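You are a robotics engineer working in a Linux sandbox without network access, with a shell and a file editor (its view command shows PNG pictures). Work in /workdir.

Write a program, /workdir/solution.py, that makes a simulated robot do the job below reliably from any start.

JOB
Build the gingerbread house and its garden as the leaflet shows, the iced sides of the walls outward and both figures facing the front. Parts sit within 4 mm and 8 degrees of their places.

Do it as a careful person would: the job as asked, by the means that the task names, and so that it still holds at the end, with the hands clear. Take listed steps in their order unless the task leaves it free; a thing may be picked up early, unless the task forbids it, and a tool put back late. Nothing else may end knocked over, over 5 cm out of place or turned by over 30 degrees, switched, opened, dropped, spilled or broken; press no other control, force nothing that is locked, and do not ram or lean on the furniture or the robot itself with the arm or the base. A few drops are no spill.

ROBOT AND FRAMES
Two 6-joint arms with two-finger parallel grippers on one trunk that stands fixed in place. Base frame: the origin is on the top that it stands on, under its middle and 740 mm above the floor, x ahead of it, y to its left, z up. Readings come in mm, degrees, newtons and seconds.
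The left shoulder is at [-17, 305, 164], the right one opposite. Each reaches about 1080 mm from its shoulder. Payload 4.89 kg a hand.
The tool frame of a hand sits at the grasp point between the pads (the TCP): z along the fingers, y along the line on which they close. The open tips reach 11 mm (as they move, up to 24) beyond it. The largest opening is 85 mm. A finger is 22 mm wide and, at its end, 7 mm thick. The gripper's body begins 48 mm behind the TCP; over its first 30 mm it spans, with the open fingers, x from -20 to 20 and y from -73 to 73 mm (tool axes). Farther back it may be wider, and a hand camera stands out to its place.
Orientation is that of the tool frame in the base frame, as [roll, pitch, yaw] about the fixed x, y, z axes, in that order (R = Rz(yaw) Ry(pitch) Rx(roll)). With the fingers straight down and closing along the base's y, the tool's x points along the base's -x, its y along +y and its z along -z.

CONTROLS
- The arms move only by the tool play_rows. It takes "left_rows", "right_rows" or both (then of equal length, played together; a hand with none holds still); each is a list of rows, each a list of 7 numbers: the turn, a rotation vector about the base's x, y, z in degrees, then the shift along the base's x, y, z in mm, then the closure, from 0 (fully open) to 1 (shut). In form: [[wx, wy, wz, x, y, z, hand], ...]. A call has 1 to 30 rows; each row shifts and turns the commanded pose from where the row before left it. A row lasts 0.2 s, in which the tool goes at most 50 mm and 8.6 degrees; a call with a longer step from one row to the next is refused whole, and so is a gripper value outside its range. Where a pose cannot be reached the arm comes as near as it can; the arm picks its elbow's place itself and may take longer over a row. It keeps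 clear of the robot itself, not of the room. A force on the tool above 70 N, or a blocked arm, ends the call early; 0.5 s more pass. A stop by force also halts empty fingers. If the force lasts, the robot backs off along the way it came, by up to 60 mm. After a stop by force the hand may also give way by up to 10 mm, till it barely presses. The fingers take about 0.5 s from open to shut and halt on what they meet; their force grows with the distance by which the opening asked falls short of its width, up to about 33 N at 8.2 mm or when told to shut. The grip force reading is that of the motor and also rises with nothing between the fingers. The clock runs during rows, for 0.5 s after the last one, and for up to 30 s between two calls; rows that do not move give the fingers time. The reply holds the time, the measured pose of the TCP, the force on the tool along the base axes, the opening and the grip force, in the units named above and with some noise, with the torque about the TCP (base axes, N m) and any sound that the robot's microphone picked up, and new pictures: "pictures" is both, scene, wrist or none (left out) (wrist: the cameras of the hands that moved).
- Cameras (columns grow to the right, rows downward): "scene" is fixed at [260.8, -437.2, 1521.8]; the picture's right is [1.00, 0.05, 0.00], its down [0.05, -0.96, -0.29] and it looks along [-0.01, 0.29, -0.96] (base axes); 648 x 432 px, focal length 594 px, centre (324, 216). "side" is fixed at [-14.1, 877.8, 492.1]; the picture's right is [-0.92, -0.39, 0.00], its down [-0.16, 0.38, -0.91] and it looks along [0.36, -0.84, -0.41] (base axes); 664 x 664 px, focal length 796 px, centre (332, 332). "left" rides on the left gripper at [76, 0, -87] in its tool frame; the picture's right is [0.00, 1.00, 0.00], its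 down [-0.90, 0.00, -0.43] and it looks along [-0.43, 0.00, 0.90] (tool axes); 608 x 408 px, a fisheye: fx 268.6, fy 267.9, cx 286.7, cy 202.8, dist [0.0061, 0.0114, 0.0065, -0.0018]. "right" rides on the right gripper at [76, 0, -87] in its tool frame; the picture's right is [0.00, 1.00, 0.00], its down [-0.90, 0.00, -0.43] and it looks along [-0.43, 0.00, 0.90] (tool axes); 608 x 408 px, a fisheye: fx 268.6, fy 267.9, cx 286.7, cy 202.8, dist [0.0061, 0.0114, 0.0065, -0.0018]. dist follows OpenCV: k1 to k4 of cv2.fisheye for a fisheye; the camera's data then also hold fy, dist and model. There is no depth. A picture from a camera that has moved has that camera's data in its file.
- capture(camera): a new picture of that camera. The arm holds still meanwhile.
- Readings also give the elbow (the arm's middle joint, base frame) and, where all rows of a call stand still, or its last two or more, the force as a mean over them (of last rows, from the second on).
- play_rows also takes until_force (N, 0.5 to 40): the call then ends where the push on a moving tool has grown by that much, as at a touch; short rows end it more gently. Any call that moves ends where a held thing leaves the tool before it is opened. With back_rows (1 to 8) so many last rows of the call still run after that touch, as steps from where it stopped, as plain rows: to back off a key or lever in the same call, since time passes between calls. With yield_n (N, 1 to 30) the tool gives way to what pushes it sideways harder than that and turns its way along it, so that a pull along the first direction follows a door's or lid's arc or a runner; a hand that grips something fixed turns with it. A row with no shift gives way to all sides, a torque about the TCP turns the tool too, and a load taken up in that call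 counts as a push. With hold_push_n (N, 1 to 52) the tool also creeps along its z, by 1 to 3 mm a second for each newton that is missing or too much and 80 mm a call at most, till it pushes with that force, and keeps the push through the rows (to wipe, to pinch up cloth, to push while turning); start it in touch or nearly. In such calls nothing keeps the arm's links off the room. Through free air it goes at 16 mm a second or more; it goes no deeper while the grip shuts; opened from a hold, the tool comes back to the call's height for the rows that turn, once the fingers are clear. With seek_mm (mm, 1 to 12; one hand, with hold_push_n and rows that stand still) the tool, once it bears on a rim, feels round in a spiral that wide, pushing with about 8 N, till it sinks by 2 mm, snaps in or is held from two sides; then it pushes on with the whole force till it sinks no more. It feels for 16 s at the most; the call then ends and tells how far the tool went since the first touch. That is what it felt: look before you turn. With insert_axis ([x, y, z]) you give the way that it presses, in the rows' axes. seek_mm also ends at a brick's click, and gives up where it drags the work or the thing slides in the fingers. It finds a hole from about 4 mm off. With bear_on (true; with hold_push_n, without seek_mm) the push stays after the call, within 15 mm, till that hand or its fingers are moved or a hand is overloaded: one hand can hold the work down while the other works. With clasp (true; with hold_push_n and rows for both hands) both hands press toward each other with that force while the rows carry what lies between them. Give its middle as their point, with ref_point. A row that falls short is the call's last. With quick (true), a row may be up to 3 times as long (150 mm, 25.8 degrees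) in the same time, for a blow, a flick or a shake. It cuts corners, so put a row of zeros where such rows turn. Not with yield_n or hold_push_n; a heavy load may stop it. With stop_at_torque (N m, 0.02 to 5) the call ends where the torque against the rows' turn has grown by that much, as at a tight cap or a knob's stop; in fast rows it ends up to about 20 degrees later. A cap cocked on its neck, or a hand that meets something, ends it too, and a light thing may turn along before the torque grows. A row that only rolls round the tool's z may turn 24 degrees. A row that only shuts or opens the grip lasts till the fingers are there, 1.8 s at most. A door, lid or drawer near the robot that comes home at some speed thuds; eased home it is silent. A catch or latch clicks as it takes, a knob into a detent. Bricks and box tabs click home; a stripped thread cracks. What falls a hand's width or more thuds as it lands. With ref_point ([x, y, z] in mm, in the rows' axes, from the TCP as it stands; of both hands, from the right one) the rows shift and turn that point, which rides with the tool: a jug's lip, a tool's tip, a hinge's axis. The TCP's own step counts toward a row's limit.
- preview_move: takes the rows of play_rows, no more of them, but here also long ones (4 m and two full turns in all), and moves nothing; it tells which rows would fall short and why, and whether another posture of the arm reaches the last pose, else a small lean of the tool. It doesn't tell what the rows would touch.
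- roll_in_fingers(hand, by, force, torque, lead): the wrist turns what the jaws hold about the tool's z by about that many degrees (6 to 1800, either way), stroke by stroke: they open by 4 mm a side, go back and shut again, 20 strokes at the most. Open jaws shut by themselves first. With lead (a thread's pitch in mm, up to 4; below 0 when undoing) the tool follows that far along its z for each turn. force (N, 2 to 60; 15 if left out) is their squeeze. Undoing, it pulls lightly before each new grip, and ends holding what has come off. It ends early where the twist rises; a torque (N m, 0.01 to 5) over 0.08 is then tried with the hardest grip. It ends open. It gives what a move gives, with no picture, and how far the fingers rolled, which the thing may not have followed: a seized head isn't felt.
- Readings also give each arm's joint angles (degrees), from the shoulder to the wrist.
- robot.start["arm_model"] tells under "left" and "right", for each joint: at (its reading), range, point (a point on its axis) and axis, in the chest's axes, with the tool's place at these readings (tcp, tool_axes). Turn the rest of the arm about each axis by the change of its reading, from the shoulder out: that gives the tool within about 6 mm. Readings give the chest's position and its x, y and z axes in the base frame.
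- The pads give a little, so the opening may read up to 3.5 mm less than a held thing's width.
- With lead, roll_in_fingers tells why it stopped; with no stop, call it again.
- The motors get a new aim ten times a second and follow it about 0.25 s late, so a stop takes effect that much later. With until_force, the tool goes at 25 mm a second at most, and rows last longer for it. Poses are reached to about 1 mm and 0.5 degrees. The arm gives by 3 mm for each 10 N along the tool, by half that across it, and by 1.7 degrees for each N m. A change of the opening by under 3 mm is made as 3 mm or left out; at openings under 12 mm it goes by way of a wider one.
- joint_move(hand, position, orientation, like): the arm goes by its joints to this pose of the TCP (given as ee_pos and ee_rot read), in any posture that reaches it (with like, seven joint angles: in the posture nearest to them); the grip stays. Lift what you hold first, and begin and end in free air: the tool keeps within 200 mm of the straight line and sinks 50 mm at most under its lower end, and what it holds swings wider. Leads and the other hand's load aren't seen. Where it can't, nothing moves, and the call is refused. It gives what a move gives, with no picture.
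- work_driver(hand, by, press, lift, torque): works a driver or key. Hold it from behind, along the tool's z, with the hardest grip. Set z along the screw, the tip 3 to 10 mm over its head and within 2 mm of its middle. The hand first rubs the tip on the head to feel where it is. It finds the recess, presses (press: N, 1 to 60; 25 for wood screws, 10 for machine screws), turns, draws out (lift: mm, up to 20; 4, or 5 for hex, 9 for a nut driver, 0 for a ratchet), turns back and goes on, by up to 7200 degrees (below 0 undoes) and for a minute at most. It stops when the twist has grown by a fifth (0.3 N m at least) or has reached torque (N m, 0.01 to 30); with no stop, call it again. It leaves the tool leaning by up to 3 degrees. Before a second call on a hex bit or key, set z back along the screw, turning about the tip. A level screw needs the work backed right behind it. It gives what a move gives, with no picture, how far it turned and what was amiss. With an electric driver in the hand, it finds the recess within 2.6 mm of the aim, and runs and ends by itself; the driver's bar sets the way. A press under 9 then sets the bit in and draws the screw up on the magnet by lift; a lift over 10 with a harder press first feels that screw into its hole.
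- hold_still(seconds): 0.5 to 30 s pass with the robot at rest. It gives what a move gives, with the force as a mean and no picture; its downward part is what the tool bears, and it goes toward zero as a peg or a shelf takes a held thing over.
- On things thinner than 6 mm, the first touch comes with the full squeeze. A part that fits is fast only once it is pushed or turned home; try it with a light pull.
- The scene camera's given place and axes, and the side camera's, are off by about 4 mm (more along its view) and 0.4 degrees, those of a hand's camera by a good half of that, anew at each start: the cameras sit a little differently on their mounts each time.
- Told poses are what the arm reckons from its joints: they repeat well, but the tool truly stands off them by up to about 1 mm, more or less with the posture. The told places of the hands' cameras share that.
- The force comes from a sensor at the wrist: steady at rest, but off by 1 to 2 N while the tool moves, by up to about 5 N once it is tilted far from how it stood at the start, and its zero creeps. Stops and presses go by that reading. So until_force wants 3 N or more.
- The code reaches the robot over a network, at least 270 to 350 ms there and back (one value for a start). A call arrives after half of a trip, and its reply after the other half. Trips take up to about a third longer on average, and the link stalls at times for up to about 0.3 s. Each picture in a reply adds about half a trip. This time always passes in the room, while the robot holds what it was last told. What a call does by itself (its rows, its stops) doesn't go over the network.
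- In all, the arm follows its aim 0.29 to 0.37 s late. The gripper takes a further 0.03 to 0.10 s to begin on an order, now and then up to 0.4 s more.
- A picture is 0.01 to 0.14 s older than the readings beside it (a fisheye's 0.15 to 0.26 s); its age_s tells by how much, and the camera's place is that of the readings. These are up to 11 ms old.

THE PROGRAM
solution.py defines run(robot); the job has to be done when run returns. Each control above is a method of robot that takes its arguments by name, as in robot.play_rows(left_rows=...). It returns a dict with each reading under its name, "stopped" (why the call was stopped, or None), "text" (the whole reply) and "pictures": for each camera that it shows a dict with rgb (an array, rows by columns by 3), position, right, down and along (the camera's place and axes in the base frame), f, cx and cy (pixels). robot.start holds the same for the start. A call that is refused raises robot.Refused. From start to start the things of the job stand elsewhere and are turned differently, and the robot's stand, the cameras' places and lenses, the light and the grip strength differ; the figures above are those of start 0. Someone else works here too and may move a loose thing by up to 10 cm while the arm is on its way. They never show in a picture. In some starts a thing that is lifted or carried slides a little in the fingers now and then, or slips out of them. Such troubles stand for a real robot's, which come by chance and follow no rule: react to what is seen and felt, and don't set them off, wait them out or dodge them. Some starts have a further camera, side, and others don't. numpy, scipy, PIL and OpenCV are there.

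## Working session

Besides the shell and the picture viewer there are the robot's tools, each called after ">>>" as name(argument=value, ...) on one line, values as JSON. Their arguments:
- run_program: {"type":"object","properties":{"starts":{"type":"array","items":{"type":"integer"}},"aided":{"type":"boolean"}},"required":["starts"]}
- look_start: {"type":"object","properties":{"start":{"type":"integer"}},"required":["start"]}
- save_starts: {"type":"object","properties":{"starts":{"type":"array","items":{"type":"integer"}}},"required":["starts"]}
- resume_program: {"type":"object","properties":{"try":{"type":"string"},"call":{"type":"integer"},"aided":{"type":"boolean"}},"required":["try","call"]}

Start 0 reads:
time: 0.0
left_ee_pos: [474.7, -17.0, 279.2]
left_ee_rot: [-180.0, 0.0, 180.0]
left_ft_force: [0.0, 0.0, 0.0]
left_wrist_torque: [0.0, 0.0, 0.0]
left_grip_width: 85.2
left_grasp_force: 0.1
left_joint angles: [33.7, 13.5, 0.0, 84.7, 98.3, 90.0, 33.7]
left_elbow: [139.1, 358.9, 577.3]
right_ee_pos: [400.3, -614.7, 333.2]
right_ee_rot: [-179.9, 0.1, -180.0]
right_ft_force: [0.0, 0.0, 0.0]
right_wrist_torque: [0.0, 0.0, 0.0]
right_grip_width: 85.2
right_grasp_force: 0.1
right_joint angles: [-49.8, -17.0, 0.0, 106.3, 89.4, 90.0, -49.8]
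right_elbow: [-15.1, -320.9, 570.2]
chest position: [0.0, 0.1, 164.1]
chest axes: [[1.0, 0.0, 0.0], [0.0, 1.0, 0.0], [0.0, 0.0, 1.0]]
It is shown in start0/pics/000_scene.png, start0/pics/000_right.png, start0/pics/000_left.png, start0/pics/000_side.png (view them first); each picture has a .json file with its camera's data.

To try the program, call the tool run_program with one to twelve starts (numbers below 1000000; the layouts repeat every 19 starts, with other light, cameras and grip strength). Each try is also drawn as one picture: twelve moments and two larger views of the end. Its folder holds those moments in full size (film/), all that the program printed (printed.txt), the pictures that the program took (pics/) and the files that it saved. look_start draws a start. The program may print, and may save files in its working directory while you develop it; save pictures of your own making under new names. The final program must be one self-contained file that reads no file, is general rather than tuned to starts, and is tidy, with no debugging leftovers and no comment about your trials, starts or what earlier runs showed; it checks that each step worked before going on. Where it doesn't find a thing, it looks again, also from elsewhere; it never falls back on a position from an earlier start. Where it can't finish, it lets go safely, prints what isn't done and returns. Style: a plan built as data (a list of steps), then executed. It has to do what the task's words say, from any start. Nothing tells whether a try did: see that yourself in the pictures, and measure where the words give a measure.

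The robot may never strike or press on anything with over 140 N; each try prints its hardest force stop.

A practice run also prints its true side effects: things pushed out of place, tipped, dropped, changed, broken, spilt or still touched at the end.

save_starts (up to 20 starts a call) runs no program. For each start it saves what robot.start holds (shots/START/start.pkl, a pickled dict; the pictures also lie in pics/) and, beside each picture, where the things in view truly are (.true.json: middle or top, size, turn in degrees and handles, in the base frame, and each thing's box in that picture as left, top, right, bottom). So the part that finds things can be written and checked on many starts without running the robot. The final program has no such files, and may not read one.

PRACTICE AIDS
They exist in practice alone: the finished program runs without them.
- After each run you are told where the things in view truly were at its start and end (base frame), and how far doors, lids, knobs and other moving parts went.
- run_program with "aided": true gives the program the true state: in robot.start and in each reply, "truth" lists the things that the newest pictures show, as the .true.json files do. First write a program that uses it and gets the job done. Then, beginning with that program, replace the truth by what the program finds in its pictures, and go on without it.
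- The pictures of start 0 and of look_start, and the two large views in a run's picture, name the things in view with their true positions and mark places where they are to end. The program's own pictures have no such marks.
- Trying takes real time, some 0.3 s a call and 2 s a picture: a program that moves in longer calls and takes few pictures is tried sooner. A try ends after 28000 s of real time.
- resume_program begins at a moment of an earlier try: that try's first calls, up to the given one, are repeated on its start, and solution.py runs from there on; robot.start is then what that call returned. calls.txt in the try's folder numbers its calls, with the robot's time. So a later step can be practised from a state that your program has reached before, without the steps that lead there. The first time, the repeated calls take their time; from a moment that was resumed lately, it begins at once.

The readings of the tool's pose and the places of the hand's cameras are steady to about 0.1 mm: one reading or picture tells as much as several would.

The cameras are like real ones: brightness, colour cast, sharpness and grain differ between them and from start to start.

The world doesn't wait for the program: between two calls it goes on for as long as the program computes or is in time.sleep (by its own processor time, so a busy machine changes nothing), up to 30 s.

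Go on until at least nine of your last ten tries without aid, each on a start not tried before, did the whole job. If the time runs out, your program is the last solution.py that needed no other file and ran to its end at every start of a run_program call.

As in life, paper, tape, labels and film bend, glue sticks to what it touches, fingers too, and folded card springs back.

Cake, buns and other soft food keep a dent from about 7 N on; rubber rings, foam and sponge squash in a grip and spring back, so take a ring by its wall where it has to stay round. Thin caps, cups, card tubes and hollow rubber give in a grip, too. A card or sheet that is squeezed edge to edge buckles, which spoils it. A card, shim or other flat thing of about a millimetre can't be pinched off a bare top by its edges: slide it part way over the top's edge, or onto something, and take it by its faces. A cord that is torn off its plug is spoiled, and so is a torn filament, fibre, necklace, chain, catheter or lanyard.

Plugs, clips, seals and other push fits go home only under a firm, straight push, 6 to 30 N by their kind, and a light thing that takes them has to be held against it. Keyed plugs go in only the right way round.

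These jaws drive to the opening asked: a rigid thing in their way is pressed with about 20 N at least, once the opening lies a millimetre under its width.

```bash
cd /workdir; ls -laR . | head -50; nproc; free -g; python3 -c "import cv2, numpy, scipy; print(cv2.__version__, numpy.__version__, scipy.__version__)"; python3 --version
```

```text
.:
total 16
drwxr-xr-x  4 agent agent 4096 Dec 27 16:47 .
drwxr-xr-x 22 root  root  4096 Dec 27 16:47 ..
drwxr-xr-x  2 agent agent 4096 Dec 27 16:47 pics
drwxr-xr-x  3 agent agent 4096 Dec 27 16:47 start0

./pics:
total 8
drwxr-xr-x 2 agent agent 4096 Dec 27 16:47 .
drwxr-xr-x 4 agent agent 4096 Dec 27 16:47 ..

./start0:
total 12
drwxr-xr-x 3 agent agent 4096 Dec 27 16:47 .
drwxr-xr-x 4 agent agent 4096 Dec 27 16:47 ..
drwxr-xr-x 2 agent agent 4096 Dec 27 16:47 pics

./start0/pics:
total 1876
drwxr-xr-x 2 agent agent   4096 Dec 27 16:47 .
drwxr-xr-x 3 agent agent   4096 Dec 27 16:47 ..
-rw-r--r-- 1 agent agent    267 Jan  1  1970 000_left.json
-rw-r--r-- 1 agent agent 413211 Jan  1  1970 000_left.png
-rw-r--r-- 1 agent agent    269 Jan  1  1970 000_right.json
-rw-r--r-- 1 agent agent 316248 Jan  1  1970 000_right.png
-rw-r--r-- 1 agent agent    194 Jan  1  1970 000_scene.json
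-rw-r--r-- 1 agent agent 462576 Jan  1  1970 000_scene.png
-rw-r--r-- 1 agent agent    196 Jan  1  1970 000_side.json
-rw-r--r-- 1 agent agent 697121 Jan  1  1970 000_side.png
2
               total        used        free      shared  buff/cache   available
Mem:               3           0           3           0           0           3
Swap:              0           0           0
4.12.0 2.3.5 1.16.1
Python 3.13.15
```

View /workdir/start0/pics/000_scene.png

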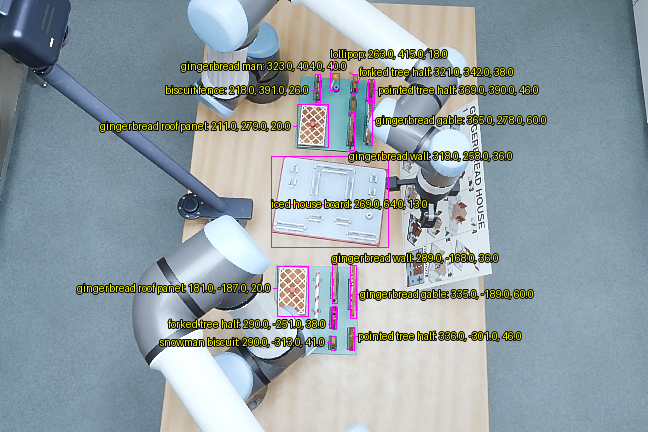

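View /workdir/start0/pics/000_right.png

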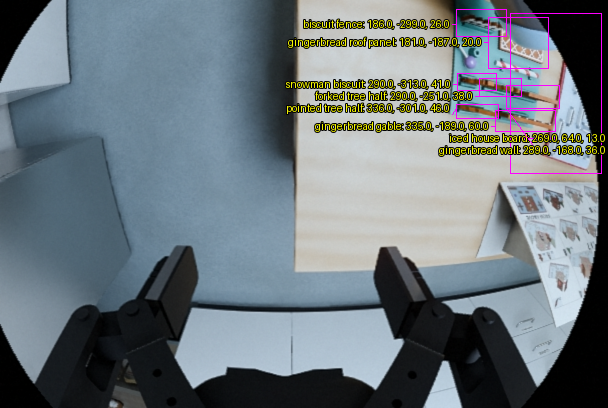

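View /workdir/start0/pics/000_left.png

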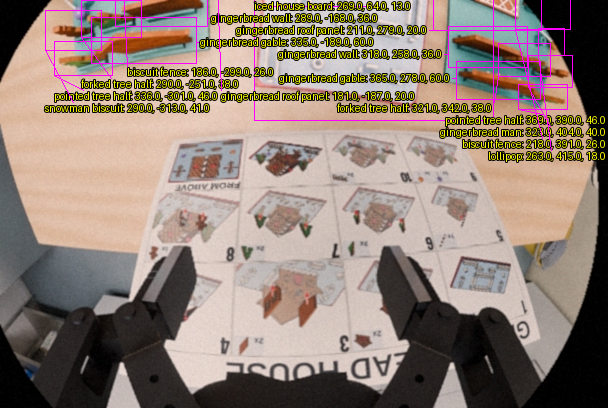

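View /workdir/start0/pics/000_side.png

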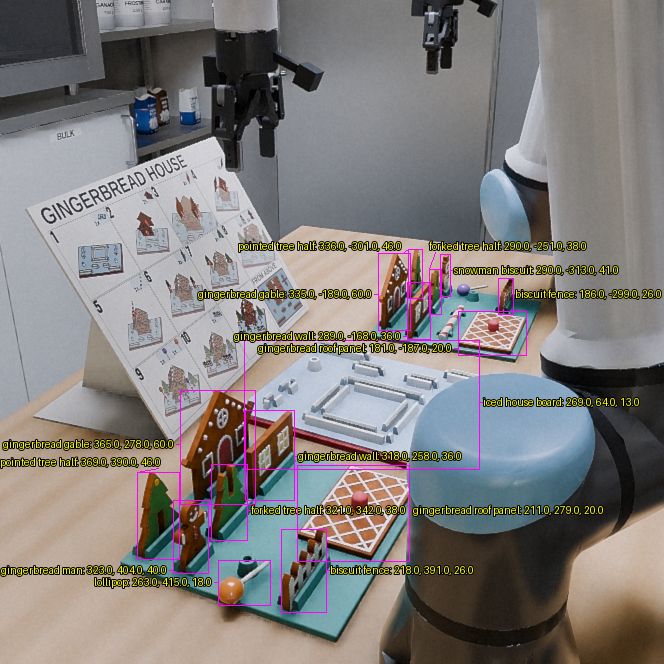

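>>> save_starts(starts=[0,1,2,3,4,5,6,7,8,9,10,11,12,13,14,15,16,17,18])

```text
shots/0: start.pkl, pics/000_scene.true.json, pics/000_right.true.json, pics/000_left.true.json, pics/000_side.true.json
shots/1: start.pkl, pics/000_scene.true.json, pics/000_right.true.json, pics/000_left.true.json, pics/000_side.true.json
shots/2: start.pkl, pics/000_scene.true.json, pics/000_right.true.json, pics/000_left.true.json, pics/000_side.true.json
shots/3: start.pkl, pics/000_scene.true.json, pics/000_right.true.json, pics/000_left.true.json, pics/000_side.true.json
shots/4: start.pkl, pics/000_scene.true.json, pics/000_right.true.json, pics/000_left.true.json, pics/000_side.true.json
shots/5: start.pkl, pics/000_scene.true.json, pics/000_right.true.json, pics/000_left.true.json, pics/000_side.true.json
shots/6: start.pkl, pics/000_scene.true.json, pics/000_right.true.json, pics/000_left.true.json, pics/000_side.true.json
shots/7: start.pkl, pics/000_scene.true.json, pics/000_right.true.json, pics/000_left.true.json, pics/000_side.true.json
shots/8: start.pkl, pics/000_scene.true.json, pics/000_right.true.json, pics/000_left.true.json, pics/000_side.true.json
shots/9: start.pkl, pics/000_scene.true.json, pics/000_right.true.json, pics/000_left.true.json, pics/000_side.true.json
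shots/10: start.pkl, pics/000_scene.true.json, pics/000_right.true.json, pics/000_left.true.json, pics/000_side.true.json
shots/11: start.pkl, pics/000_scene.true.json, pics/000_right.true.json, pics/000_left.true.json, pics/000_side.true.json
shots/12: start.pkl, pics/000_scene.true.json, pics/000_right.true.json, pics/000_left.true.json, pics/000_side.true.json
shots/13: start.pkl, pics/000_scene.true.json, pics/000_right.true.json, pics/000_left.true.json, pics/000_side.true.json
shots/14: start.pkl, pics/000_scene.true.json, pics/000_right.true.json, pics/000_left.true.json, pics/000_side.true.json
shots/15: start.pkl, pics/000_scene.true.json, pics/000_right.true.json, pics/000_left.true.json, pics/000_side.true.json
shots/16: start.pkl, pics/000_scene.true.json, pics/000_right.true.json, pics/000_left.true.json, pics/000_side.true.json
shots/17: start.pkl, pics/000_scene.true.json, pics/000_right.true.json, pics/000_left.true.json, pics/000_side.true.json
shots/18: start.pkl, pics/000_scene.true.json, pics/000_right.true.json, pics/000_left.true.json, pics/000_side.true.json
```

```bash
cd /workdir; cat start0/pics/*.json
```

```text
{"position": [399.2, -16.2, 366.3], "right": [0.0006, 1.0, -0.0], "down": [0.9028, -0.0005, 0.4302], "along": [0.4302, -0.0003, -0.9028], "f": 268.6, "cx": 286.7, "cy": 202.8, "fy": 267.9, "dist": [0.0061, 0.0114, 0.0065, -0.0018], "model": "fisheye", "age_s": 0.166}{"position": [324.4, -615.0, 420.4], "right": [0.0014, 1.0, -0.0012], "down": [0.9024, -0.0007, 0.431], "along": [0.431, -0.0017, -0.9024], "f": 268.6, "cx": 286.7, "cy": 202.8, "fy": 267.9, "dist": [0.0061, 0.0114, 0.0065, -0.0018], "model": "fisheye", "age_s": 0.226}{"position": [260.8, -437.2, 1521.8], "right": [0.9987, 0.0508, 0.0], "down": [0.0487, -0.956, -0.2894],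 "along": [-0.0147, 0.289, -0.9572], "f": 593.5, "cx": 324.0, "cy": 216.0, "age_s": 0.108}{"position": [-14.1, 877.8, 492.1], "right": [-0.9205, -0.3908, 0.0], "down": [-0.1615, 0.3803, -0.9107], "along": [0.3559, -0.8382, -0.4131], "f": 795.5, "cx": 332.0, "cy": 332.0, "age_s": 0.092}
```

```bash
cd /workdir; ls -R shots/0; cat shots/0/pics/000_scene.true.json; echo; python3 -c "
import pickle
s=pickle.load(open('shots/0/start.pkl','rb'))
for k,v in s.items():
    if k=='pictures':
        for c,p in v.items(): print(c,{a:(b if a!='rgb' else b.shape) for a,b in p.items()})
    else: print(k,':',v)
"
```

```text
shots/0:
pics
start.pkl

shots/0/pics:
000_left.json
000_left.png
000_left.true.json
000_right.json
000_right.png
000_right.true.json
000_scene.json
000_scene.png
000_scene.true.json
000_side.json
000_side.png
000_side.true.json
{"time_s": 0.0, "things": [{"name": "iced house board", "centre": [269.0, 64.0, 13.0], "size": [290.0, 220.0, 26.0], "yaw": -5.0, "tilt": 0, "foot_top_z": [0.0, 26.0], "box": [271, 156, 388, 247]}, {"name": "gingerbread gable", "centre": [365.0, 278.0, 60.0], "size": [133.0, 7.0, 104.0], "yaw": -92.0, "tilt": 0, "foot_top_z": [8.0, 112.0], "box": [365, 98, 372, 145]}, {"name": "gingerbread gable", "centre": [335.0, -189.0, 60.0], "size": [133.0, 7.0, 104.0], "yaw": -89.0, "tilt": 0, "foot_top_z": [8.0, 112.0], "box": [350, 265, 356, 318]}, {"name": "gingerbread wall", "centre": [318.0, 258.0, 36.0], "size": [88.0, 7.0, 56.0], "yaw": -92.0, "tilt": 0, "foot_top_z": [8.0, 64.0], "box": [349, 112, 354, 150]}, {"name": "gingerbread wall", "centre": [289.0, -168.0, 36.0], "size": [88.0, 7.0, 56.0], "yaw": -89.0, "tilt": 0, "foot_top_z": [8.0, 64.0], "box": [332, 264, 337, 303]}, {"name": "forked tree half", "centre": [321.0, 342.0, 38.0], "size":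 [56.0, 7.0, 60.0], "yaw": -92.0, "tilt": 0, "foot_top_z": [8.0, 68.0], "box": [351, 94, 355, 113]}, {"name": "forked tree half", "centre": [290.0, -251.0, 38.0], "size": [56.0, 7.0, 60.0], "yaw": -89.0, "tilt": 0, "foot_top_z": [8.0, 68.0], "box": [332, 306, 336, 329]}, {"name": "pointed tree half", "centre": [369.0, 390.0, 46.0], "size": [56.0, 7.0, 76.0], "yaw": -92.0, "tilt": 0, "foot_top_z": [8.0, 84.0], "box": [368, 79, 374, 102]}, {"name": "pointed tree half", "centre": [336.0, -301.0, 46.0], "size": [56.0, 7.0, 76.0], "yaw": -89.0, "tilt": 0, "foot_top_z": [8.0, 84.0], "box": [349, 327, 354, 350]}, {"name": "gingerbread man", "centre": [323.0, 404.0, 40.0], "size": [43.0, 7.0, 64.0], "yaw": -92.0, "tilt": 0, "foot_top_z": [8.0, 72.0], "box": [353, 74, 357, 93]}, {"name": "snowman biscuit", "centre": [290.0, -313.0, 41.0], "size": [32.0, 7.0, 66.0], "yaw": -89.0, "tilt": 0, "foot_top_z": [8.0, 74.0], "box": [331, 336, 335, 350]}, {"name": "biscuit fence", "centre": [218.0, 391.0, 26.0], "size": [72.0, 7.0, 36.0], "yaw": -92.0, "tilt": 0, "foot_top_z": [8.0, 44.0], "box": [315, 74, 320, 102]}, {"name": "biscuit fence", "centre": [186.0, -299.0, 26.0], "size": [72.0, 7.0, 36.0], "yaw": -89.0, "tilt": 0, "foot_top_z": [8.0, 44.0]}, {"name": "gingerbread roof panel", "centre": [211.0, 279.0, 20.0], "size": [124.0, 75.0, 23.0], "yaw": -92.0, "tilt": 0, "foot_top_z": [8.0, 31.0], "box": [297, 104, 328, 147]}, {"name": "lollipop", "centre": [263.0, 415.0, 18.0], "size": [21.0, 21.0, 58.0], "yaw": 163.0, "tilt": 90, "foot_top_z": [5.0, 31.0], "box": [330, 73, 339, 90]}, {"name": "gingerbread roof panel", "centre": [181.0, -187.0, 20.0], "size": [124.0, 75.0, 23.0], "yaw": -89.0, "tilt": 0, "foot_top_z": [8.0, 31.0], "box": [277, 266, 308, 316]}]}
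stopped : None
text : time: 0.0
left_ee_pos: [474.7, -17.0, 279.2]
left_ee_rot: [-180.0, 0.0, 180.0]
left_ft_force: [0.0, 0.0, 0.0]
left_wrist_torque: [0.0, 0.0, 0.0]
left_grip_width: 85.2
left_grasp_force: 0.1
left_joint angles: [33.7, 13.5, 0.0, 84.7, 98.3, 90.0, 33.7]
left_elbow: [139.1, 358.9, 577.3]
right_ee_pos: [400.3, -614.7, 333.2]
right_ee_rot: [-179.9, 0.1, -180.0]
right_ft_force: [0.0, 0.0, 0.0]
right_wrist_torque: [0.0, 0.0, 0.0]
right_grip_width: 85.2
right_grasp_force: 0.1
right_joint angles: [-49.8, -17.0, 0.0, 106.3, 89.4, 90.0, -49.8]
right_elbow: [-15.1, -320.9, 570.2]
chest position: [0.0, 0.1, 164.1]
chest axes: [[1.0, 0.0, 0.0], [0.0, 1.0, 0.0], [0.0, 0.0, 1.0]]
time : 0.0
left_ee_pos : [474.7, -17.0, 279.2]
left_ee_rot : [-180.0, 0.0, 180.0]
left_ft_force : [0.0, 0.0, 0.0]
left_wrist_torque : [0.0, 0.0, 0.0]
left_grip_width : 85.2
left_grasp_force : 0.1
left_joint angles : [33.7, 13.5, 0.0, 84.7, 98.3, 90.0, 33.7]
left_elbow : [139.1, 358.9, 577.3]
right_ee_pos : [400.3, -614.7, 333.2]
right_ee_rot : [-179.9, 0.1, -180.0]
right_ft_force : [0.0, 0.0, 0.0]
right_wrist_torque : [0.0, 0.0, 0.0]
right_grip_width : 85.2
right_grasp_force : 0.1
right_joint angles : [-49.8, -17.0, 0.0, 106.3, 89.4, 90.0, -49.8]
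right_elbow : [-15.1, -320.9, 570.2]
chest position : [0.0, 0.1, 164.1]
chest axes : [[1.0, 0.0, 0.0], [0.0, 1.0, 0.0], [0.0, 0.0, 1.0]]
scene {'position': array([ 260.8, -437.2, 1521.8]), 'right': array([0.9987, 0.0508, 0.    ]), 'down': array([ 0.0487, -0.956 , -0.2894]), 'along': array([-0.0147,  0.289 , -0.9572]), 'f': 593.5, 'cx': 324.0, 'cy': 216.0, 'age_s': 0.108, 'rgb': (432, 648, 3)}
right {'position': array([ 324.4, -615. ,  420.4]), 'right': array([ 0.0014,  1.    , -0.0012]), 'down': array([ 9.024e-01, -7.000e-04,  4.310e-01]), 'along': array([ 0.431 , -0.0017, -0.9024]), 'f': 268.6, 'cx': 286.7, 'cy': 202.8, 'fy': 267.9, 'dist': array([ 0.0061,  0.0114,  0.0065, -0.0018]), 'model': 'fisheye', 'age_s': 0.226, 'rgb': (408, 608, 3)}
left {'position': array([399.2, -16.2, 366.3]), 'right': array([ 6.e-04,  1.e+00, -0.e+00]), 'down': array([ 9.028e-01, -5.000e-04,  4.302e-01]), 'along': array([ 4.302e-01, -3.000e-04, -9.028e-01]), 'f': 268.6, 'cx': 286.7, 'cy': 202.8, 'fy': 267.9, 'dist': array([ 0.0061,  0.0114,  0.0065, -0.0018]), 'model': 'fisheye', 'age_s': 0.166, 'rgb': (408, 608, 3)}
side {'position': array([-14.1, 877.8, 492.1]), 'right': array([-0.9205, -0.3908,  0.    ]), 'down': array([-0.1615,  0.3803, -0.9107]), 'along': array([ 0.3559, -0.8382, -0.4131]), 'f': 795.5, 'cx': 332.0, 'cy': 332.0, 'age_s': 0.092, 'rgb': (664, 664, 3)}
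arm_model : {'left': {'at': [33.66, 13.5, 0.0, 84.73, 98.26, 90.03, 33.66], 'range': [[-170.0, 170.0], [-95.0, 112.0], [0.0, 0.0], [2.0, 164.0], [-66.0, 273.0], [-170.0, 170.0], [-175.0, 175.0]], 'point': [[60.0, 420.0, 0.0], [-16.5, 305.1, 0.0], [-16.5, 305.1, 0.0], [138.7, 359.2, 413.3], [461.6, 144.2, 357.2], [391.2, 38.5, 357.2], [474.6, -16.9, 257.3]], 'axis': [[0.0, 0.0, -1.0], [0.5542, 0.8324, 0.0], [0.0, 0.0, 0.0], [0.5542, 0.8324, 0.0], [-0.5542, -0.8324, 0.0], [0.8324, -0.5542, 0.0006], [-0.0008, -0.0001, 1.0]], 'slides': [False, False, False, False, False, False, False], 'tcp': [474.7, -16.9, 115.2], 'tool_axes': [[-1.0, -0.0002, -0.0008], [-0.0002, 1.0, 0.0001], [0.0008, 0.0001, -1.0]]}, 'right': {'at': [-49.82, -16.99, 0.0, 106.32, 89.44, 89.95, -49.79], 'range': [[-170.0, 170.0], [-95.0, 112.0], [0.0, 0.0], [2.0, 164.0], [-66.0, 273.0], [-170.0, 170.0], [-175.0, 175.0]], 'point': [[60.0, -420.0, 0.0], [165.4, -331.0, 0.0], [165.4, -331.0, 0.0], [-14.8, -320.6, 406.5], [238.1, -620.1, 411.1], [335.1, -538.1, 411.1], [399.8, -614.6, 311.3]], 'axis': [[0.0, 0.0, 1.0], [0.764, 0.6452, 0.0], [0.0, 0.0, 0.0], [0.764, 0.6452, 0.0], [-0.764, -0.6452, 0.0], [-0.6452, 0.764, -0.0021], [0.0019, -0.0011, -1.0]], 'slides': [False, False, False, False, False, False, False], 'tcp': [400.1, -614.8, 169.2], 'tool_axes': [[-1.0, 0.0006, -0.0019], [0.0006, 1.0, -0.0011], [0.0019, -0.0011, -1.0]]}}
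```

```bash
cd /workdir; python3 -c "
import json,glob
for s in range(19):
    d={}
    for f in glob.glob(f'shots/{s}/pics/*.true.json'):
        t=json.load(open(f))
        print(s,f,len(t), type(t))
" | head -20; cat shots/0/pics/000_side.true.json
```

```text
0 shots/0/pics/000_side.true.json 2 <class 'dict'>
0 shots/0/pics/000_scene.true.json 2 <class 'dict'>
0 shots/0/pics/000_right.true.json 2 <class 'dict'>
0 shots/0/pics/000_left.true.json 2 <class 'dict'>
1 shots/1/pics/000_side.true.json 2 <class 'dict'>
1 shots/1/pics/000_scene.true.json 2 <class 'dict'>
1 shots/1/pics/000_right.true.json 2 <class 'dict'>
1 shots/1/pics/000_left.true.json 2 <class 'dict'>
2 shots/2/pics/000_side.true.json 2 <class 'dict'>
2 shots/2/pics/000_scene.true.json 2 <class 'dict'>
2 shots/2/pics/000_right.true.json 2 <class 'dict'>
2 shots/2/pics/000_left.true.json 2 <class 'dict'>
3 shots/3/pics/000_side.true.json 2 <class 'dict'>
3 shots/3/pics/000_scene.true.json 2 <class 'dict'>
3 shots/3/pics/000_right.true.json 2 <class 'dict'>
3 shots/3/pics/000_left.true.json 2 <class 'dict'>
4 shots/4/pics/000_side.true.json 2 <class 'dict'>
4 shots/4/pics/000_scene.true.json 2 <class 'dict'>
4 shots/4/pics/000_right.true.json 2 <class 'dict'>
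4 shots/4/pics/000_left.true.json 2 <class 'dict'>
{"time_s": 0.0, "things": [{"name": "iced house board", "centre": [269.0, 64.0, 13.0], "size": [290.0, 220.0, 26.0], "yaw": -5.0, "tilt": 0, "foot_top_z": [0.0, 26.0], "box": [244, 340, 479, 469]}, {"name": "gingerbread gable", "centre": [365.0, 278.0, 60.0], "size": [133.0, 7.0, 104.0], "yaw": -92.0, "tilt": 0, "foot_top_z": [8.0, 112.0], "box": [180, 390, 255, 504]}, {"name": "gingerbread gable", "centre": [335.0, -189.0, 60.0], "size": [133.0, 7.0, 104.0], "yaw": -89.0, "tilt": 0, "foot_top_z": [8.0, 112.0], "box": [378, 253, 410, 330]}, {"name": "gingerbread wall", "centre": [318.0, 258.0, 36.0], "size": [88.0, 7.0, 56.0], "yaw": -92.0, "tilt": 0, "foot_top_z": [8.0, 64.0], "box": [245, 410, 294, 500]}, {"name": "gingerbread wall", "centre": [289.0, -168.0, 36.0], "size": [88.0, 7.0, 56.0], "yaw": -89.0, "tilt": 0, "foot_top_z": [8.0, 64.0], "box": [407, 282, 430, 339]}, {"name": "forked tree half", "centre": [321.0, 342.0, 38.0], "size": [56.0, 7.0, 60.0], "yaw": -92.0, "tilt": 0, "foot_top_z": [8.0, 68.0], "box": [211, 464, 247, 540]}, {"name": "forked tree half", "centre": [290.0, -251.0, 38.0], "size": [56.0, 7.0, 60.0], "yaw": -89.0, "tilt": 0, "foot_top_z": [8.0, 68.0], "box": [429, 269, 441, 314]}, {"name": "pointed tree half", "centre": [369.0, 390.0, 46.0], "size": [56.0, 7.0, 76.0], "yaw": -92.0, "tilt": 0, "foot_top_z": [8.0, 84.0], "box": [137, 472, 179, 559]}, {"name": "pointed tree half", "centre": [336.0, -301.0, 46.0], "size": [56.0, 7.0, 76.0], "yaw": -89.0, "tilt": 0, "foot_top_z": [8.0, 84.0], "box": [408, 249, 422, 298]}, {"name": "gingerbread man", "centre": [323.0, 404.0, 40.0], "size": [43.0, 7.0, 64.0], "yaw": -92.0, "tilt": 0, "foot_top_z": [8.0, 72.0], "box": [173, 500, 208, 573]}, {"name":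 "snowman biscuit", "centre": [290.0, -313.0, 41.0], "size": [32.0, 7.0, 66.0], "yaw": -89.0, "tilt": 0, "foot_top_z": [8.0, 74.0], "box": [440, 254, 450, 296]}, {"name": "biscuit fence", "centre": [218.0, 391.0, 26.0], "size": [72.0, 7.0, 36.0], "yaw": -92.0, "tilt": 0, "foot_top_z": [8.0, 44.0], "box": [281, 529, 326, 612]}, {"name": "biscuit fence", "centre": [186.0, -299.0, 26.0], "size": [72.0, 7.0, 36.0], "yaw": -89.0, "tilt": 0, "foot_top_z": [8.0, 44.0], "box": [498, 278, 513, 314]}, {"name": "gingerbread roof panel", "centre": [211.0, 279.0, 20.0], "size": [124.0, 75.0, 23.0], "yaw": -92.0, "tilt": 0, "foot_top_z": [8.0, 31.0], "box": [297, 465, 409, 561]}, {"name": "lollipop", "centre": [263.0, 415.0, 18.0], "size": [21.0, 21.0, 58.0], "yaw": 163.0, "tilt": 90, "foot_top_z": [5.0, 31.0], "box": [218, 560, 270, 605]}, {"name": "gingerbread roof panel", "centre": [181.0, -187.0, 20.0], "size": [124.0, 75.0, 23.0], "yaw": -89.0, "tilt": 0, "foot_top_z": [8.0, 31.0], "box": [458, 311, 526, 355]}]}
```

```bash
cd /workdir; mkdir -p tmp; python3 -c "
import json,glob,pickle
for s in range(19):
    d={}
    for f in glob.glob(f'shots/{s}/pics/*.true.json'):
        for t in json.load(open(f))['things']:
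            d[(t['name'],tuple(t['centre']))]=t
    st=pickle.load(open(f'shots/{s}/start.pkl','rb'))
    print('==',s,list(st['pictures']),st['left_ee_pos'],st['left_ee_rot'],st['right_ee_pos'],st['right_ee_rot'],st['chest position'], st['pictures']['scene']['position'],st['pictures']['scene']['f'],st['pictures']['scene']['rgb'].shape)
    if s<4:
      for k in sorted(d): t=d[k]; print('   ',t['name'],t['centre'],t['size'],t['yaw'],t['tilt'],{a:b for a,b in t.items() if a not in ('name','centre','size','yaw','tilt','box','foot_top_z')})
    else:
      print('   ',[(t['name'][-8:],t['centre'][:2],t['yaw']) for k,t in sorted(d.items()) if 'board' in k[0] or 'gable' in k[0] or 'loll' in k[0] or 'man' in k[0] or 'cane' in k[0]])
"
python3 -c "
import cv2,numpy as np
ims=[cv2.imread(f'/workdir/shots/{s}/pics/000_scene.png') for s in range(19)]
print([i.shape for i in ims])
for j in range(0,19,6):
    t=[cv2.resize(i,(648,432)) for i in ims[j:j+6]]
    while len(t)<6: t.append(np.zeros((432,648,3),np.uint8))
    cv2.imwrite(f'/workdir/tmp/sc{j}.png',np.vstack([np.hstack(t[:3]),np.hstack(t[3:])]))
"
```

```text
== 0 ['scene', 'right', 'left', 'side'] [474.7, -17.0, 279.2] [-180.0, 0.0, 180.0] [400.3, -614.7, 333.2] [-179.9, 0.1, -180.0] [0.0, 0.1, 164.1] [ 260.8 -437.2 1521.8] 593.5 (432, 648, 3)
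    biscuit fence [186.0, -299.0, 26.0] [72.0, 7.0, 36.0] -89.0 0 {}
    biscuit fence [218.0, 391.0, 26.0] [72.0, 7.0, 36.0] -92.0 0 {}
    forked tree half [290.0, -251.0, 38.0] [56.0, 7.0, 60.0] -89.0 0 {}
    forked tree half [321.0, 342.0, 38.0] [56.0, 7.0, 60.0] -92.0 0 {}
    gingerbread gable [335.0, -189.0, 60.0] [133.0, 7.0, 104.0] -89.0 0 {}
    gingerbread gable [365.0, 278.0, 60.0] [133.0, 7.0, 104.0] -92.0 0 {}
    gingerbread man [323.0, 404.0, 40.0] [43.0, 7.0, 64.0] -92.0 0 {}
    gingerbread roof panel [181.0, -187.0, 20.0] [124.0, 75.0, 23.0] -89.0 0 {}
    gingerbread roof panel [211.0, 279.0, 20.0] [124.0, 75.0, 23.0] -92.0 0 {}
    gingerbread wall [289.0, -168.0, 36.0] [88.0, 7.0, 56.0] -89.0 0 {}
    gingerbread wall [318.0, 258.0, 36.0] [88.0, 7.0, 56.0] -92.0 0 {}
    iced house board [269.0, 64.0, 13.0] [290.0, 220.0, 26.0] -5.0 0 {}
    lollipop [263.0, 415.0, 18.0] [21.0, 21.0, 58.0] 163.0 90 {}
    pointed tree half [336.0, -301.0, 46.0] [56.0, 7.0, 76.0] -89.0 0 {}
    pointed tree half [369.0, 390.0, 46.0] [56.0, 7.0, 76.0] -92.0 0 {}
    snowman biscuit [290.0, -313.0, 41.0] [32.0, 7.0, 66.0] -89.0 0 {}
== 1 ['scene', 'right', 'left', 'side'] [473.8, 31.1, 288.9] [-180.0, 0.0, 180.0] [564.3, -445.4, 330.3] [-180.0, 0.0, 179.9] [0.1, 0.0, 163.8] [ 195.2 -477.  1487.4] 593.5 (432, 648, 3)
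    biscuit fence [197.0, -201.0, 26.0] [72.0, 7.0, 36.0] -90.0 0 {}
    biscuit fence [200.0, 497.0, 26.0] [72.0, 7.0, 36.0] -92.0 0 {}
    forked tree half [301.0, -155.0, 38.0] [56.0, 7.0, 60.0] -90.0 0 {}
    forked tree half [303.0, 448.0, 38.0] [56.0, 7.0, 60.0] -92.0 0 {}
    gingerbread gable [346.0, 384.0, 60.0] [133.0, 7.0, 104.0] -92.0 0 {}
    gingerbread gable [347.0, -93.0, 60.0] [133.0, 7.0, 104.0] -90.0 0 {}
    gingerbread man [305.0, 510.0, 40.0] [43.0, 7.0, 64.0] -92.0 0 {}
    gingerbread roof panel [192.0, 386.0, 20.0] [124.0, 75.0, 23.0] -92.0 0 {}
    gingerbread roof panel [193.0, -89.0, 20.0] [124.0, 75.0, 23.0] -90.0 0 {}
    gingerbread wall [300.0, 364.0, 36.0] [88.0, 7.0, 56.0] -92.0 0 {}
    gingerbread wall [301.0, -71.0, 36.0] [88.0, 7.0, 56.0] -90.0 0 {}
    iced house board [247.0, 150.0, 13.0] [290.0, 220.0, 26.0] -89.0 0 {}
    lollipop [156.0, 541.0, 18.0] [21.0, 21.0, 58.0] 27.0 90 {}
    pointed tree half [347.0, -205.0, 46.0] [56.0, 7.0, 76.0] -90.0 0 {}
    pointed tree half [350.0, 496.0, 46.0] [56.0, 7.0, 76.0] -92.0 0 {}
    snowman biscuit [301.0, -217.0, 41.0] [32.0, 7.0, 66.0] -90.0 0 {}
== 2 ['scene', 'right', 'left', 'side'] [442.9, 449.7, 295.8] [179.9, 0.1, -179.9] [550.9, -550.3, 334.5] [180.0, 0.0, 179.9] [-0.0, 0.0, 164.0] [ -34.7   88.5 1203.9] 503.1 (432, 648, 3)
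    biscuit fence [197.0, -251.0, 26.0] [72.0, 7.0, 36.0] -90.0 0 {}
    biscuit fence [203.0, 449.0, 26.0] [72.0, 7.0, 36.0] -93.0 0 {}
    forked tree half [301.0, -205.0, 38.0] [56.0, 7.0, 60.0] -90.0 0 {}
    forked tree half [305.0, 398.0, 38.0] [56.0, 7.0, 60.0] -93.0 0 {}
    gingerbread gable [347.0, -143.0, 60.0] [133.0, 7.0, 104.0] -90.0 0 {}
    gingerbread gable [348.0, 333.0, 60.0] [133.0, 7.0, 104.0] -93.0 0 {}
    gingerbread man [308.0, 459.0, 40.0] [43.0, 7.0, 64.0] -93.0 0 {}
    gingerbread roof panel [176.0, -123.0, 20.0] [124.0, 75.0, 23.0] -95.0 0 {}
    gingerbread roof panel [194.0, 337.0, 20.0] [124.0, 75.0, 23.0] -93.0 0 {}
    gingerbread wall [300.0, 314.0, 36.0] [88.0, 7.0, 56.0] -93.0 0 {}
    gingerbread wall [301.0, -121.0, 36.0] [88.0, 7.0, 56.0] -90.0 0 {}
    iced house board [255.0, 100.0, 13.0] [290.0, 220.0, 26.0] -90.0 0 {}
    lollipop [255.0, 454.0, 37.0] [21.0, 21.0, 58.0] -93.0 3 {}
    pointed tree half [347.0, -255.0, 46.0] [56.0, 7.0, 76.0] -90.0 0 {}
    pointed tree half [353.0, 445.0, 46.0] [56.0, 7.0, 76.0] -93.0 0 {}
    snowman biscuit [301.0, -267.0, 41.0] [32.0, 7.0, 66.0] -90.0 0 {}
== 3 ['scene', 'right', 'left', 'side'] [421.0, 620.5, 345.5] [179.9, -0.1, -180.0] [594.5, -363.0, 332.0] [-179.8, 0.1, -180.0] [-0.0, 0.1, 164.0] [ 420.5  345.6 1193.9] 442.7 (432, 648, 3)
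    biscuit fence [247.0, 501.0, 26.0] [72.0, 7.0, 36.0] -90.0 0 {}
    biscuit fence [263.0, -208.0, 26.0] [72.0, 7.0, 36.0] -83.0 0 {}
    forked tree half [351.0, 455.0, 38.0] [56.0, 7.0, 60.0] -90.0 0 {}
    forked tree half [361.0, -150.0, 38.0] [56.0, 7.0, 60.0] -83.0 0 {}
    gingerbread gable [397.0, 393.0, 60.0] [133.0, 7.0, 104.0] -90.0 0 {}
    gingerbread gable [400.0, -83.0, 60.0] [133.0, 7.0, 104.0] -83.0 0 {}
    gingerbread man [351.0, 517.0, 40.0] [43.0, 7.0, 64.0] -90.0 0 {}
    gingerbread roof panel [243.0, 389.0, 20.0] [124.0, 75.0, 23.0] -90.0 0 {}
    gingerbread roof panel [246.0, -98.0, 20.0] [124.0, 75.0, 23.0] -83.0 0 {}
    gingerbread wall [351.0, -67.0, 36.0] [88.0, 7.0, 56.0] -83.0 0 {}
    gingerbread wall [351.0, 371.0, 36.0] [88.0, 7.0, 56.0] -90.0 0 {}
    iced house board [303.0, 153.0, 13.0] [290.0, 220.0, 26.0] -91.0 0 {}
    lollipop [187.0, 481.0, 18.0] [21.0, 21.0, 58.0] 80.0 90 {}
    pointed tree half [397.0, 505.0, 46.0] [56.0, 7.0, 76.0] -90.0 0 {}
    pointed tree half [413.0, -195.0, 46.0] [56.0, 7.0, 76.0] -83.0 0 {}
    snowman biscuit [369.0, -212.0, 41.0] [32.0, 7.0, 66.0] -83.0 0 {}
== 4 ['scene', 'right', 'left', 'side'] [436.4, 580.8, 439.2] [-179.9, 0.0, -179.9] [568.7, -471.2, 246.6] [-180.0, 0.1, 180.0] [0.1, -0.1, 164.0] [ 535.2  -34.  1242.9] 593.5 (432, 648, 3)
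    [('ad gable', [346.0, 388.0], -88.0), ('ad gable', [347.0, -93.0], -90.0), ('read man', [296.0, 510.0], -88.0), ('se board', [271.0, 123.0], -175.0), ('lollipop', [257.0, 546.0], -21.0), (' biscuit', [301.0, -217.0], -90.0)]
== 5 ['scene', 'right', 'left', 'side'] [459.8, 477.2, 256.1] [-180.0, 0.0, 180.0] [597.7, -530.9, 287.2] [-180.0, 0.0, 180.0] [-0.0, -0.0, 164.1] [-132.4  182.1 1516.6] 593.5 (432, 648, 3)
    [('ad gable', [397.0, -143.0], -90.0), ('ad gable', [397.0, 343.0], -90.0), ('read man', [351.0, 467.0], -90.0), ('se board', [305.0, 100.0], -90.0), ('lollipop', [333.0, 490.0], 8.0), (' biscuit', [351.0, -267.0], -90.0)]
== 6 ['scene', 'right', 'left', 'side'] [475.0, -5.3, 241.2] [180.0, 0.1, -180.0] [409.4, -600.9, 238.3] [180.0, 0.1, 180.0] [-0.1, 0.2, 164.0] [-93.4   2.4 845.9] 324.8 (432, 648, 3)
    [('ad gable', [347.0, -193.0], -90.0), ('ad gable', [348.0, 292.0], -89.0), ('read man', [300.0, 415.0], -89.0), ('se board', [246.0, 51.0], -90.0), ('lollipop', [248.0, 406.0], -89.0), (' biscuit', [301.0, -317.0], -90.0)]
== 7 ['scene', 'right', 'left', 'side'] [474.1, 18.2, 284.6] [-180.0, -0.1, -180.0] [563.2, -500.2, 329.9] [-179.9, 0.1, 179.8] [-0.1, -0.2, 164.0] [ 228.2 -387.1 1149.9] 538.8 (432, 648, 3)
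    [('ad gable', [381.0, 338.0], -93.0), ('ad gable', [410.0, -142.0], -89.0), ('read man', [341.0, 464.0], -93.0), ('se board', [304.0, 97.0], -89.0), ('lollipop', [203.0, 486.0], 4.0), (' biscuit', [366.0, -267.0], -89.0)]
== 8 ['scene', 'right', 'left', 'side'] [509.6, 700.8, 362.7] [180.0, 0.0, 180.0] [585.7, -355.4, 239.8] [-180.0, -0.2, -179.9] [0.0, 0.1, 164.1] [-102.1   14.   839.5] 335.3 (432, 648, 3)
    [('ad gable', [344.0, -91.0], -87.0), ('ad gable', [347.0, 393.0], -90.0), ('read man', [301.0, 517.0], -90.0), ('se board', [238.0, 163.0], 10.0), ('lollipop', [266.0, 524.0], -161.0), (' biscuit', [305.0, -218.0], -87.0)]
== 9 ['scene', 'right', 'left', 'side'] [430.0, 600.8, 286.0] [-179.8, -0.1, -179.9] [540.5, -397.4, 251.4] [-179.9, -0.1, -179.8] [-0.1, 0.0, 163.8] [-97.   18.5 844.9] 263.6 (432, 648, 3)
    [('ad gable', [340.0, 396.0], -88.0), ('ad gable', [347.0, -93.0], -90.0), ('read man', [291.0, 518.0], -88.0), ('se board', [241.0, 150.0], -93.0), ('lollipop', [234.0, 553.0], 178.0), (' biscuit', [301.0, -217.0], -90.0)]
== 10 ['scene', 'right', 'left', 'side'] [445.2, 484.1, 320.4] [180.0, 0.1, -180.0] [479.7, -369.2, 344.4] [180.0, 0.1, -180.0] [-0.2, 0.1, 164.0] [ 166.3   71.8 1147.8] 337.8 (432, 648, 3)
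    [('ad gable', [397.0, 340.0], -88.0), ('ad gable', [401.0, -146.0], -90.0), ('read man', [346.0, 462.0], -88.0), ('se board', [294.0, 91.0], -90.0), ('lollipop', [191.0, 480.0], -43.0), (' biscuit', [355.0, -270.0], -90.0)]
== 11 ['scene', 'right', 'left', 'side'] [383.1, -68.0, 290.8] [-179.9, 0.0, -179.9] [463.8, -519.6, 310.5] [-179.9, 0.1, 179.9] [-0.0, -0.0, 164.0] [  22.7 -365.9 1107.8] 589.6 (432, 648, 3)
    [('ad gable', [380.0, -194.0], -89.0), ('ad gable', [388.0, 297.0], -89.0), ('read man', [339.0, 420.0], -89.0), ('se board', [294.0, 51.0], -92.0), ('lollipop', [287.0, 410.0], -89.0), (' biscuit', [336.0, -318.0], -89.0)]
== 12 ['scene', 'right', 'left', 'side'] [572.3, 541.9, 251.4] [180.0, 0.0, -180.0] [549.7, -474.7, 335.6] [180.0, 0.1, 180.0] [-0.0, 0.1, 164.0] [-89.6   5.9 850.1] 276.0 (432, 648, 3)
    [('ad gable', [403.0, 336.0], -95.0), ('ad gable', [410.0, -136.0], -88.0), ('read man', [367.0, 463.0], -95.0), ('se board', [309.0, 102.0], -91.0), ('lollipop', [223.0, 451.0], 124.0), (' biscuit', [367.0, -261.0], -88.0)]
== 13 ['scene', 'right', 'left', 'side'] [474.8, 3.4, 265.6] [180.0, 0.0, 180.0] [490.7, -556.5, 347.8] [180.0, 0.1, 179.9] [0.0, -0.1, 163.9] [ 156.3 -210.1 1227. ] 570.9 (432, 648, 3)
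    [('ad gable', [385.0, -133.0], -90.0), ('ad gable', [391.0, 341.0], -93.0), ('read man', [351.0, 467.0], -93.0), ('se board', [297.0, 102.0], -90.0), ('lollipop', [285.0, 486.0], -53.0), (' biscuit', [338.0, -257.0], -90.0)]
== 14 ['scene', 'right', 'left', 'side'] [512.5, 697.9, 366.4] [180.0, 0.0, -180.0] [598.9, -474.4, 252.3] [-180.0, 0.0, 179.9] [0.0, -0.1, 163.9] [-108.1   34.6  841.9] 249.6 (432, 648, 3)
    [('ad gable', [345.0, -95.0], -90.0), ('ad gable', [347.0, 393.0], -90.0), ('read man', [301.0, 517.0], -90.0), ('se board', [255.0, 150.0], -90.0), ('lollipop', [249.0, 509.0], -90.0), (' biscuit', [299.0, -219.0], -90.0)]
== 15 ['scene', 'right', 'left', 'side'] [442.0, 566.0, 431.1] [179.9, 0.0, 179.8] [584.5, -458.3, 328.6] [180.0, 0.1, 179.9] [-0.0, -0.1, 164.2] [ -33.1  248.5 1197.6] 517.2 (432, 648, 3)
    [('ad gable', [381.0, 346.0], -87.0), ('ad gable', [397.0, -143.0], -90.0), ('read man', [329.0, 468.0], -87.0), ('se board', [305.0, 100.0], -90.0), ('lollipop', [198.0, 503.0], 106.0), (' biscuit', [351.0, -267.0], -90.0)]
== 16 ['scene', 'right', 'left', 'side'] [453.4, 474.4, 288.1] [-180.0, 0.0, 180.0] [580.6, -539.1, 348.0] [180.0, 0.1, -180.0] [0.0, -0.2, 164.1] [ -17.3  183.7 1177.9] 435.0 (432, 648, 3)
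    [('ad gable', [381.0, 337.0], -92.0), ('ad gable', [397.0, -143.0], -90.0), ('read man', [339.0, 462.0], -92.0), ('se board', [285.0, 97.0], -87.0), ('lollipop', [286.0, 456.0], -92.0), (' biscuit', [351.0, -267.0], -90.0)]
== 17 ['scene', 'right', 'left', 'side'] [593.3, 604.4, 296.4] [180.0, 0.0, 180.0] [506.0, -419.7, 240.6] [-179.9, 0.0, -179.9] [-0.1, -0.1, 163.8] [ 501.8   68.3 1214. ] 593.5 (432, 648, 3)
    [('ad gable', [397.0, -93.0], -90.0), ('ad gable', [405.0, 389.0], -93.0), ('read man', [365.0, 515.0], -93.0), ('se board', [305.0, 150.0], -92.0), ('lollipop', [153.0, 510.0], -148.0), (' biscuit', [351.0, -217.0], -90.0)]
== 18 ['scene', 'right', 'left', 'side'] [461.3, 472.4, 289.8] [-180.0, -0.1, 179.9] [403.3, -474.5, 243.1] [180.0, 0.1, 179.9] [0.1, -0.1, 164.1] [  50.5  310.9 1082.1] 407.1 (432, 648, 3)
    [('ad gable', [397.0, -143.0], -90.0), ('ad gable', [413.0, 342.0], -91.0), ('read man', [369.0, 467.0], -91.0), ('se board', [305.0, 100.0], -90.0), ('lollipop', [309.0, 480.0], 114.0), (' biscuit', [351.0, -267.0], -90.0)]
[(432, 648, 3), (432, 648, 3), (432, 648, 3), (432, 648, 3), (432, 648, 3), (432, 648, 3), (432, 648, 3), (432, 648, 3), (432, 648, 3), (432, 648, 3), (432, 648, 3), (432, 648, 3), (432, 648, 3), (432, 648, 3), (432, 648, 3), (432, 648, 3), (432, 648, 3), (432, 648, 3), (432, 648, 3)]
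```

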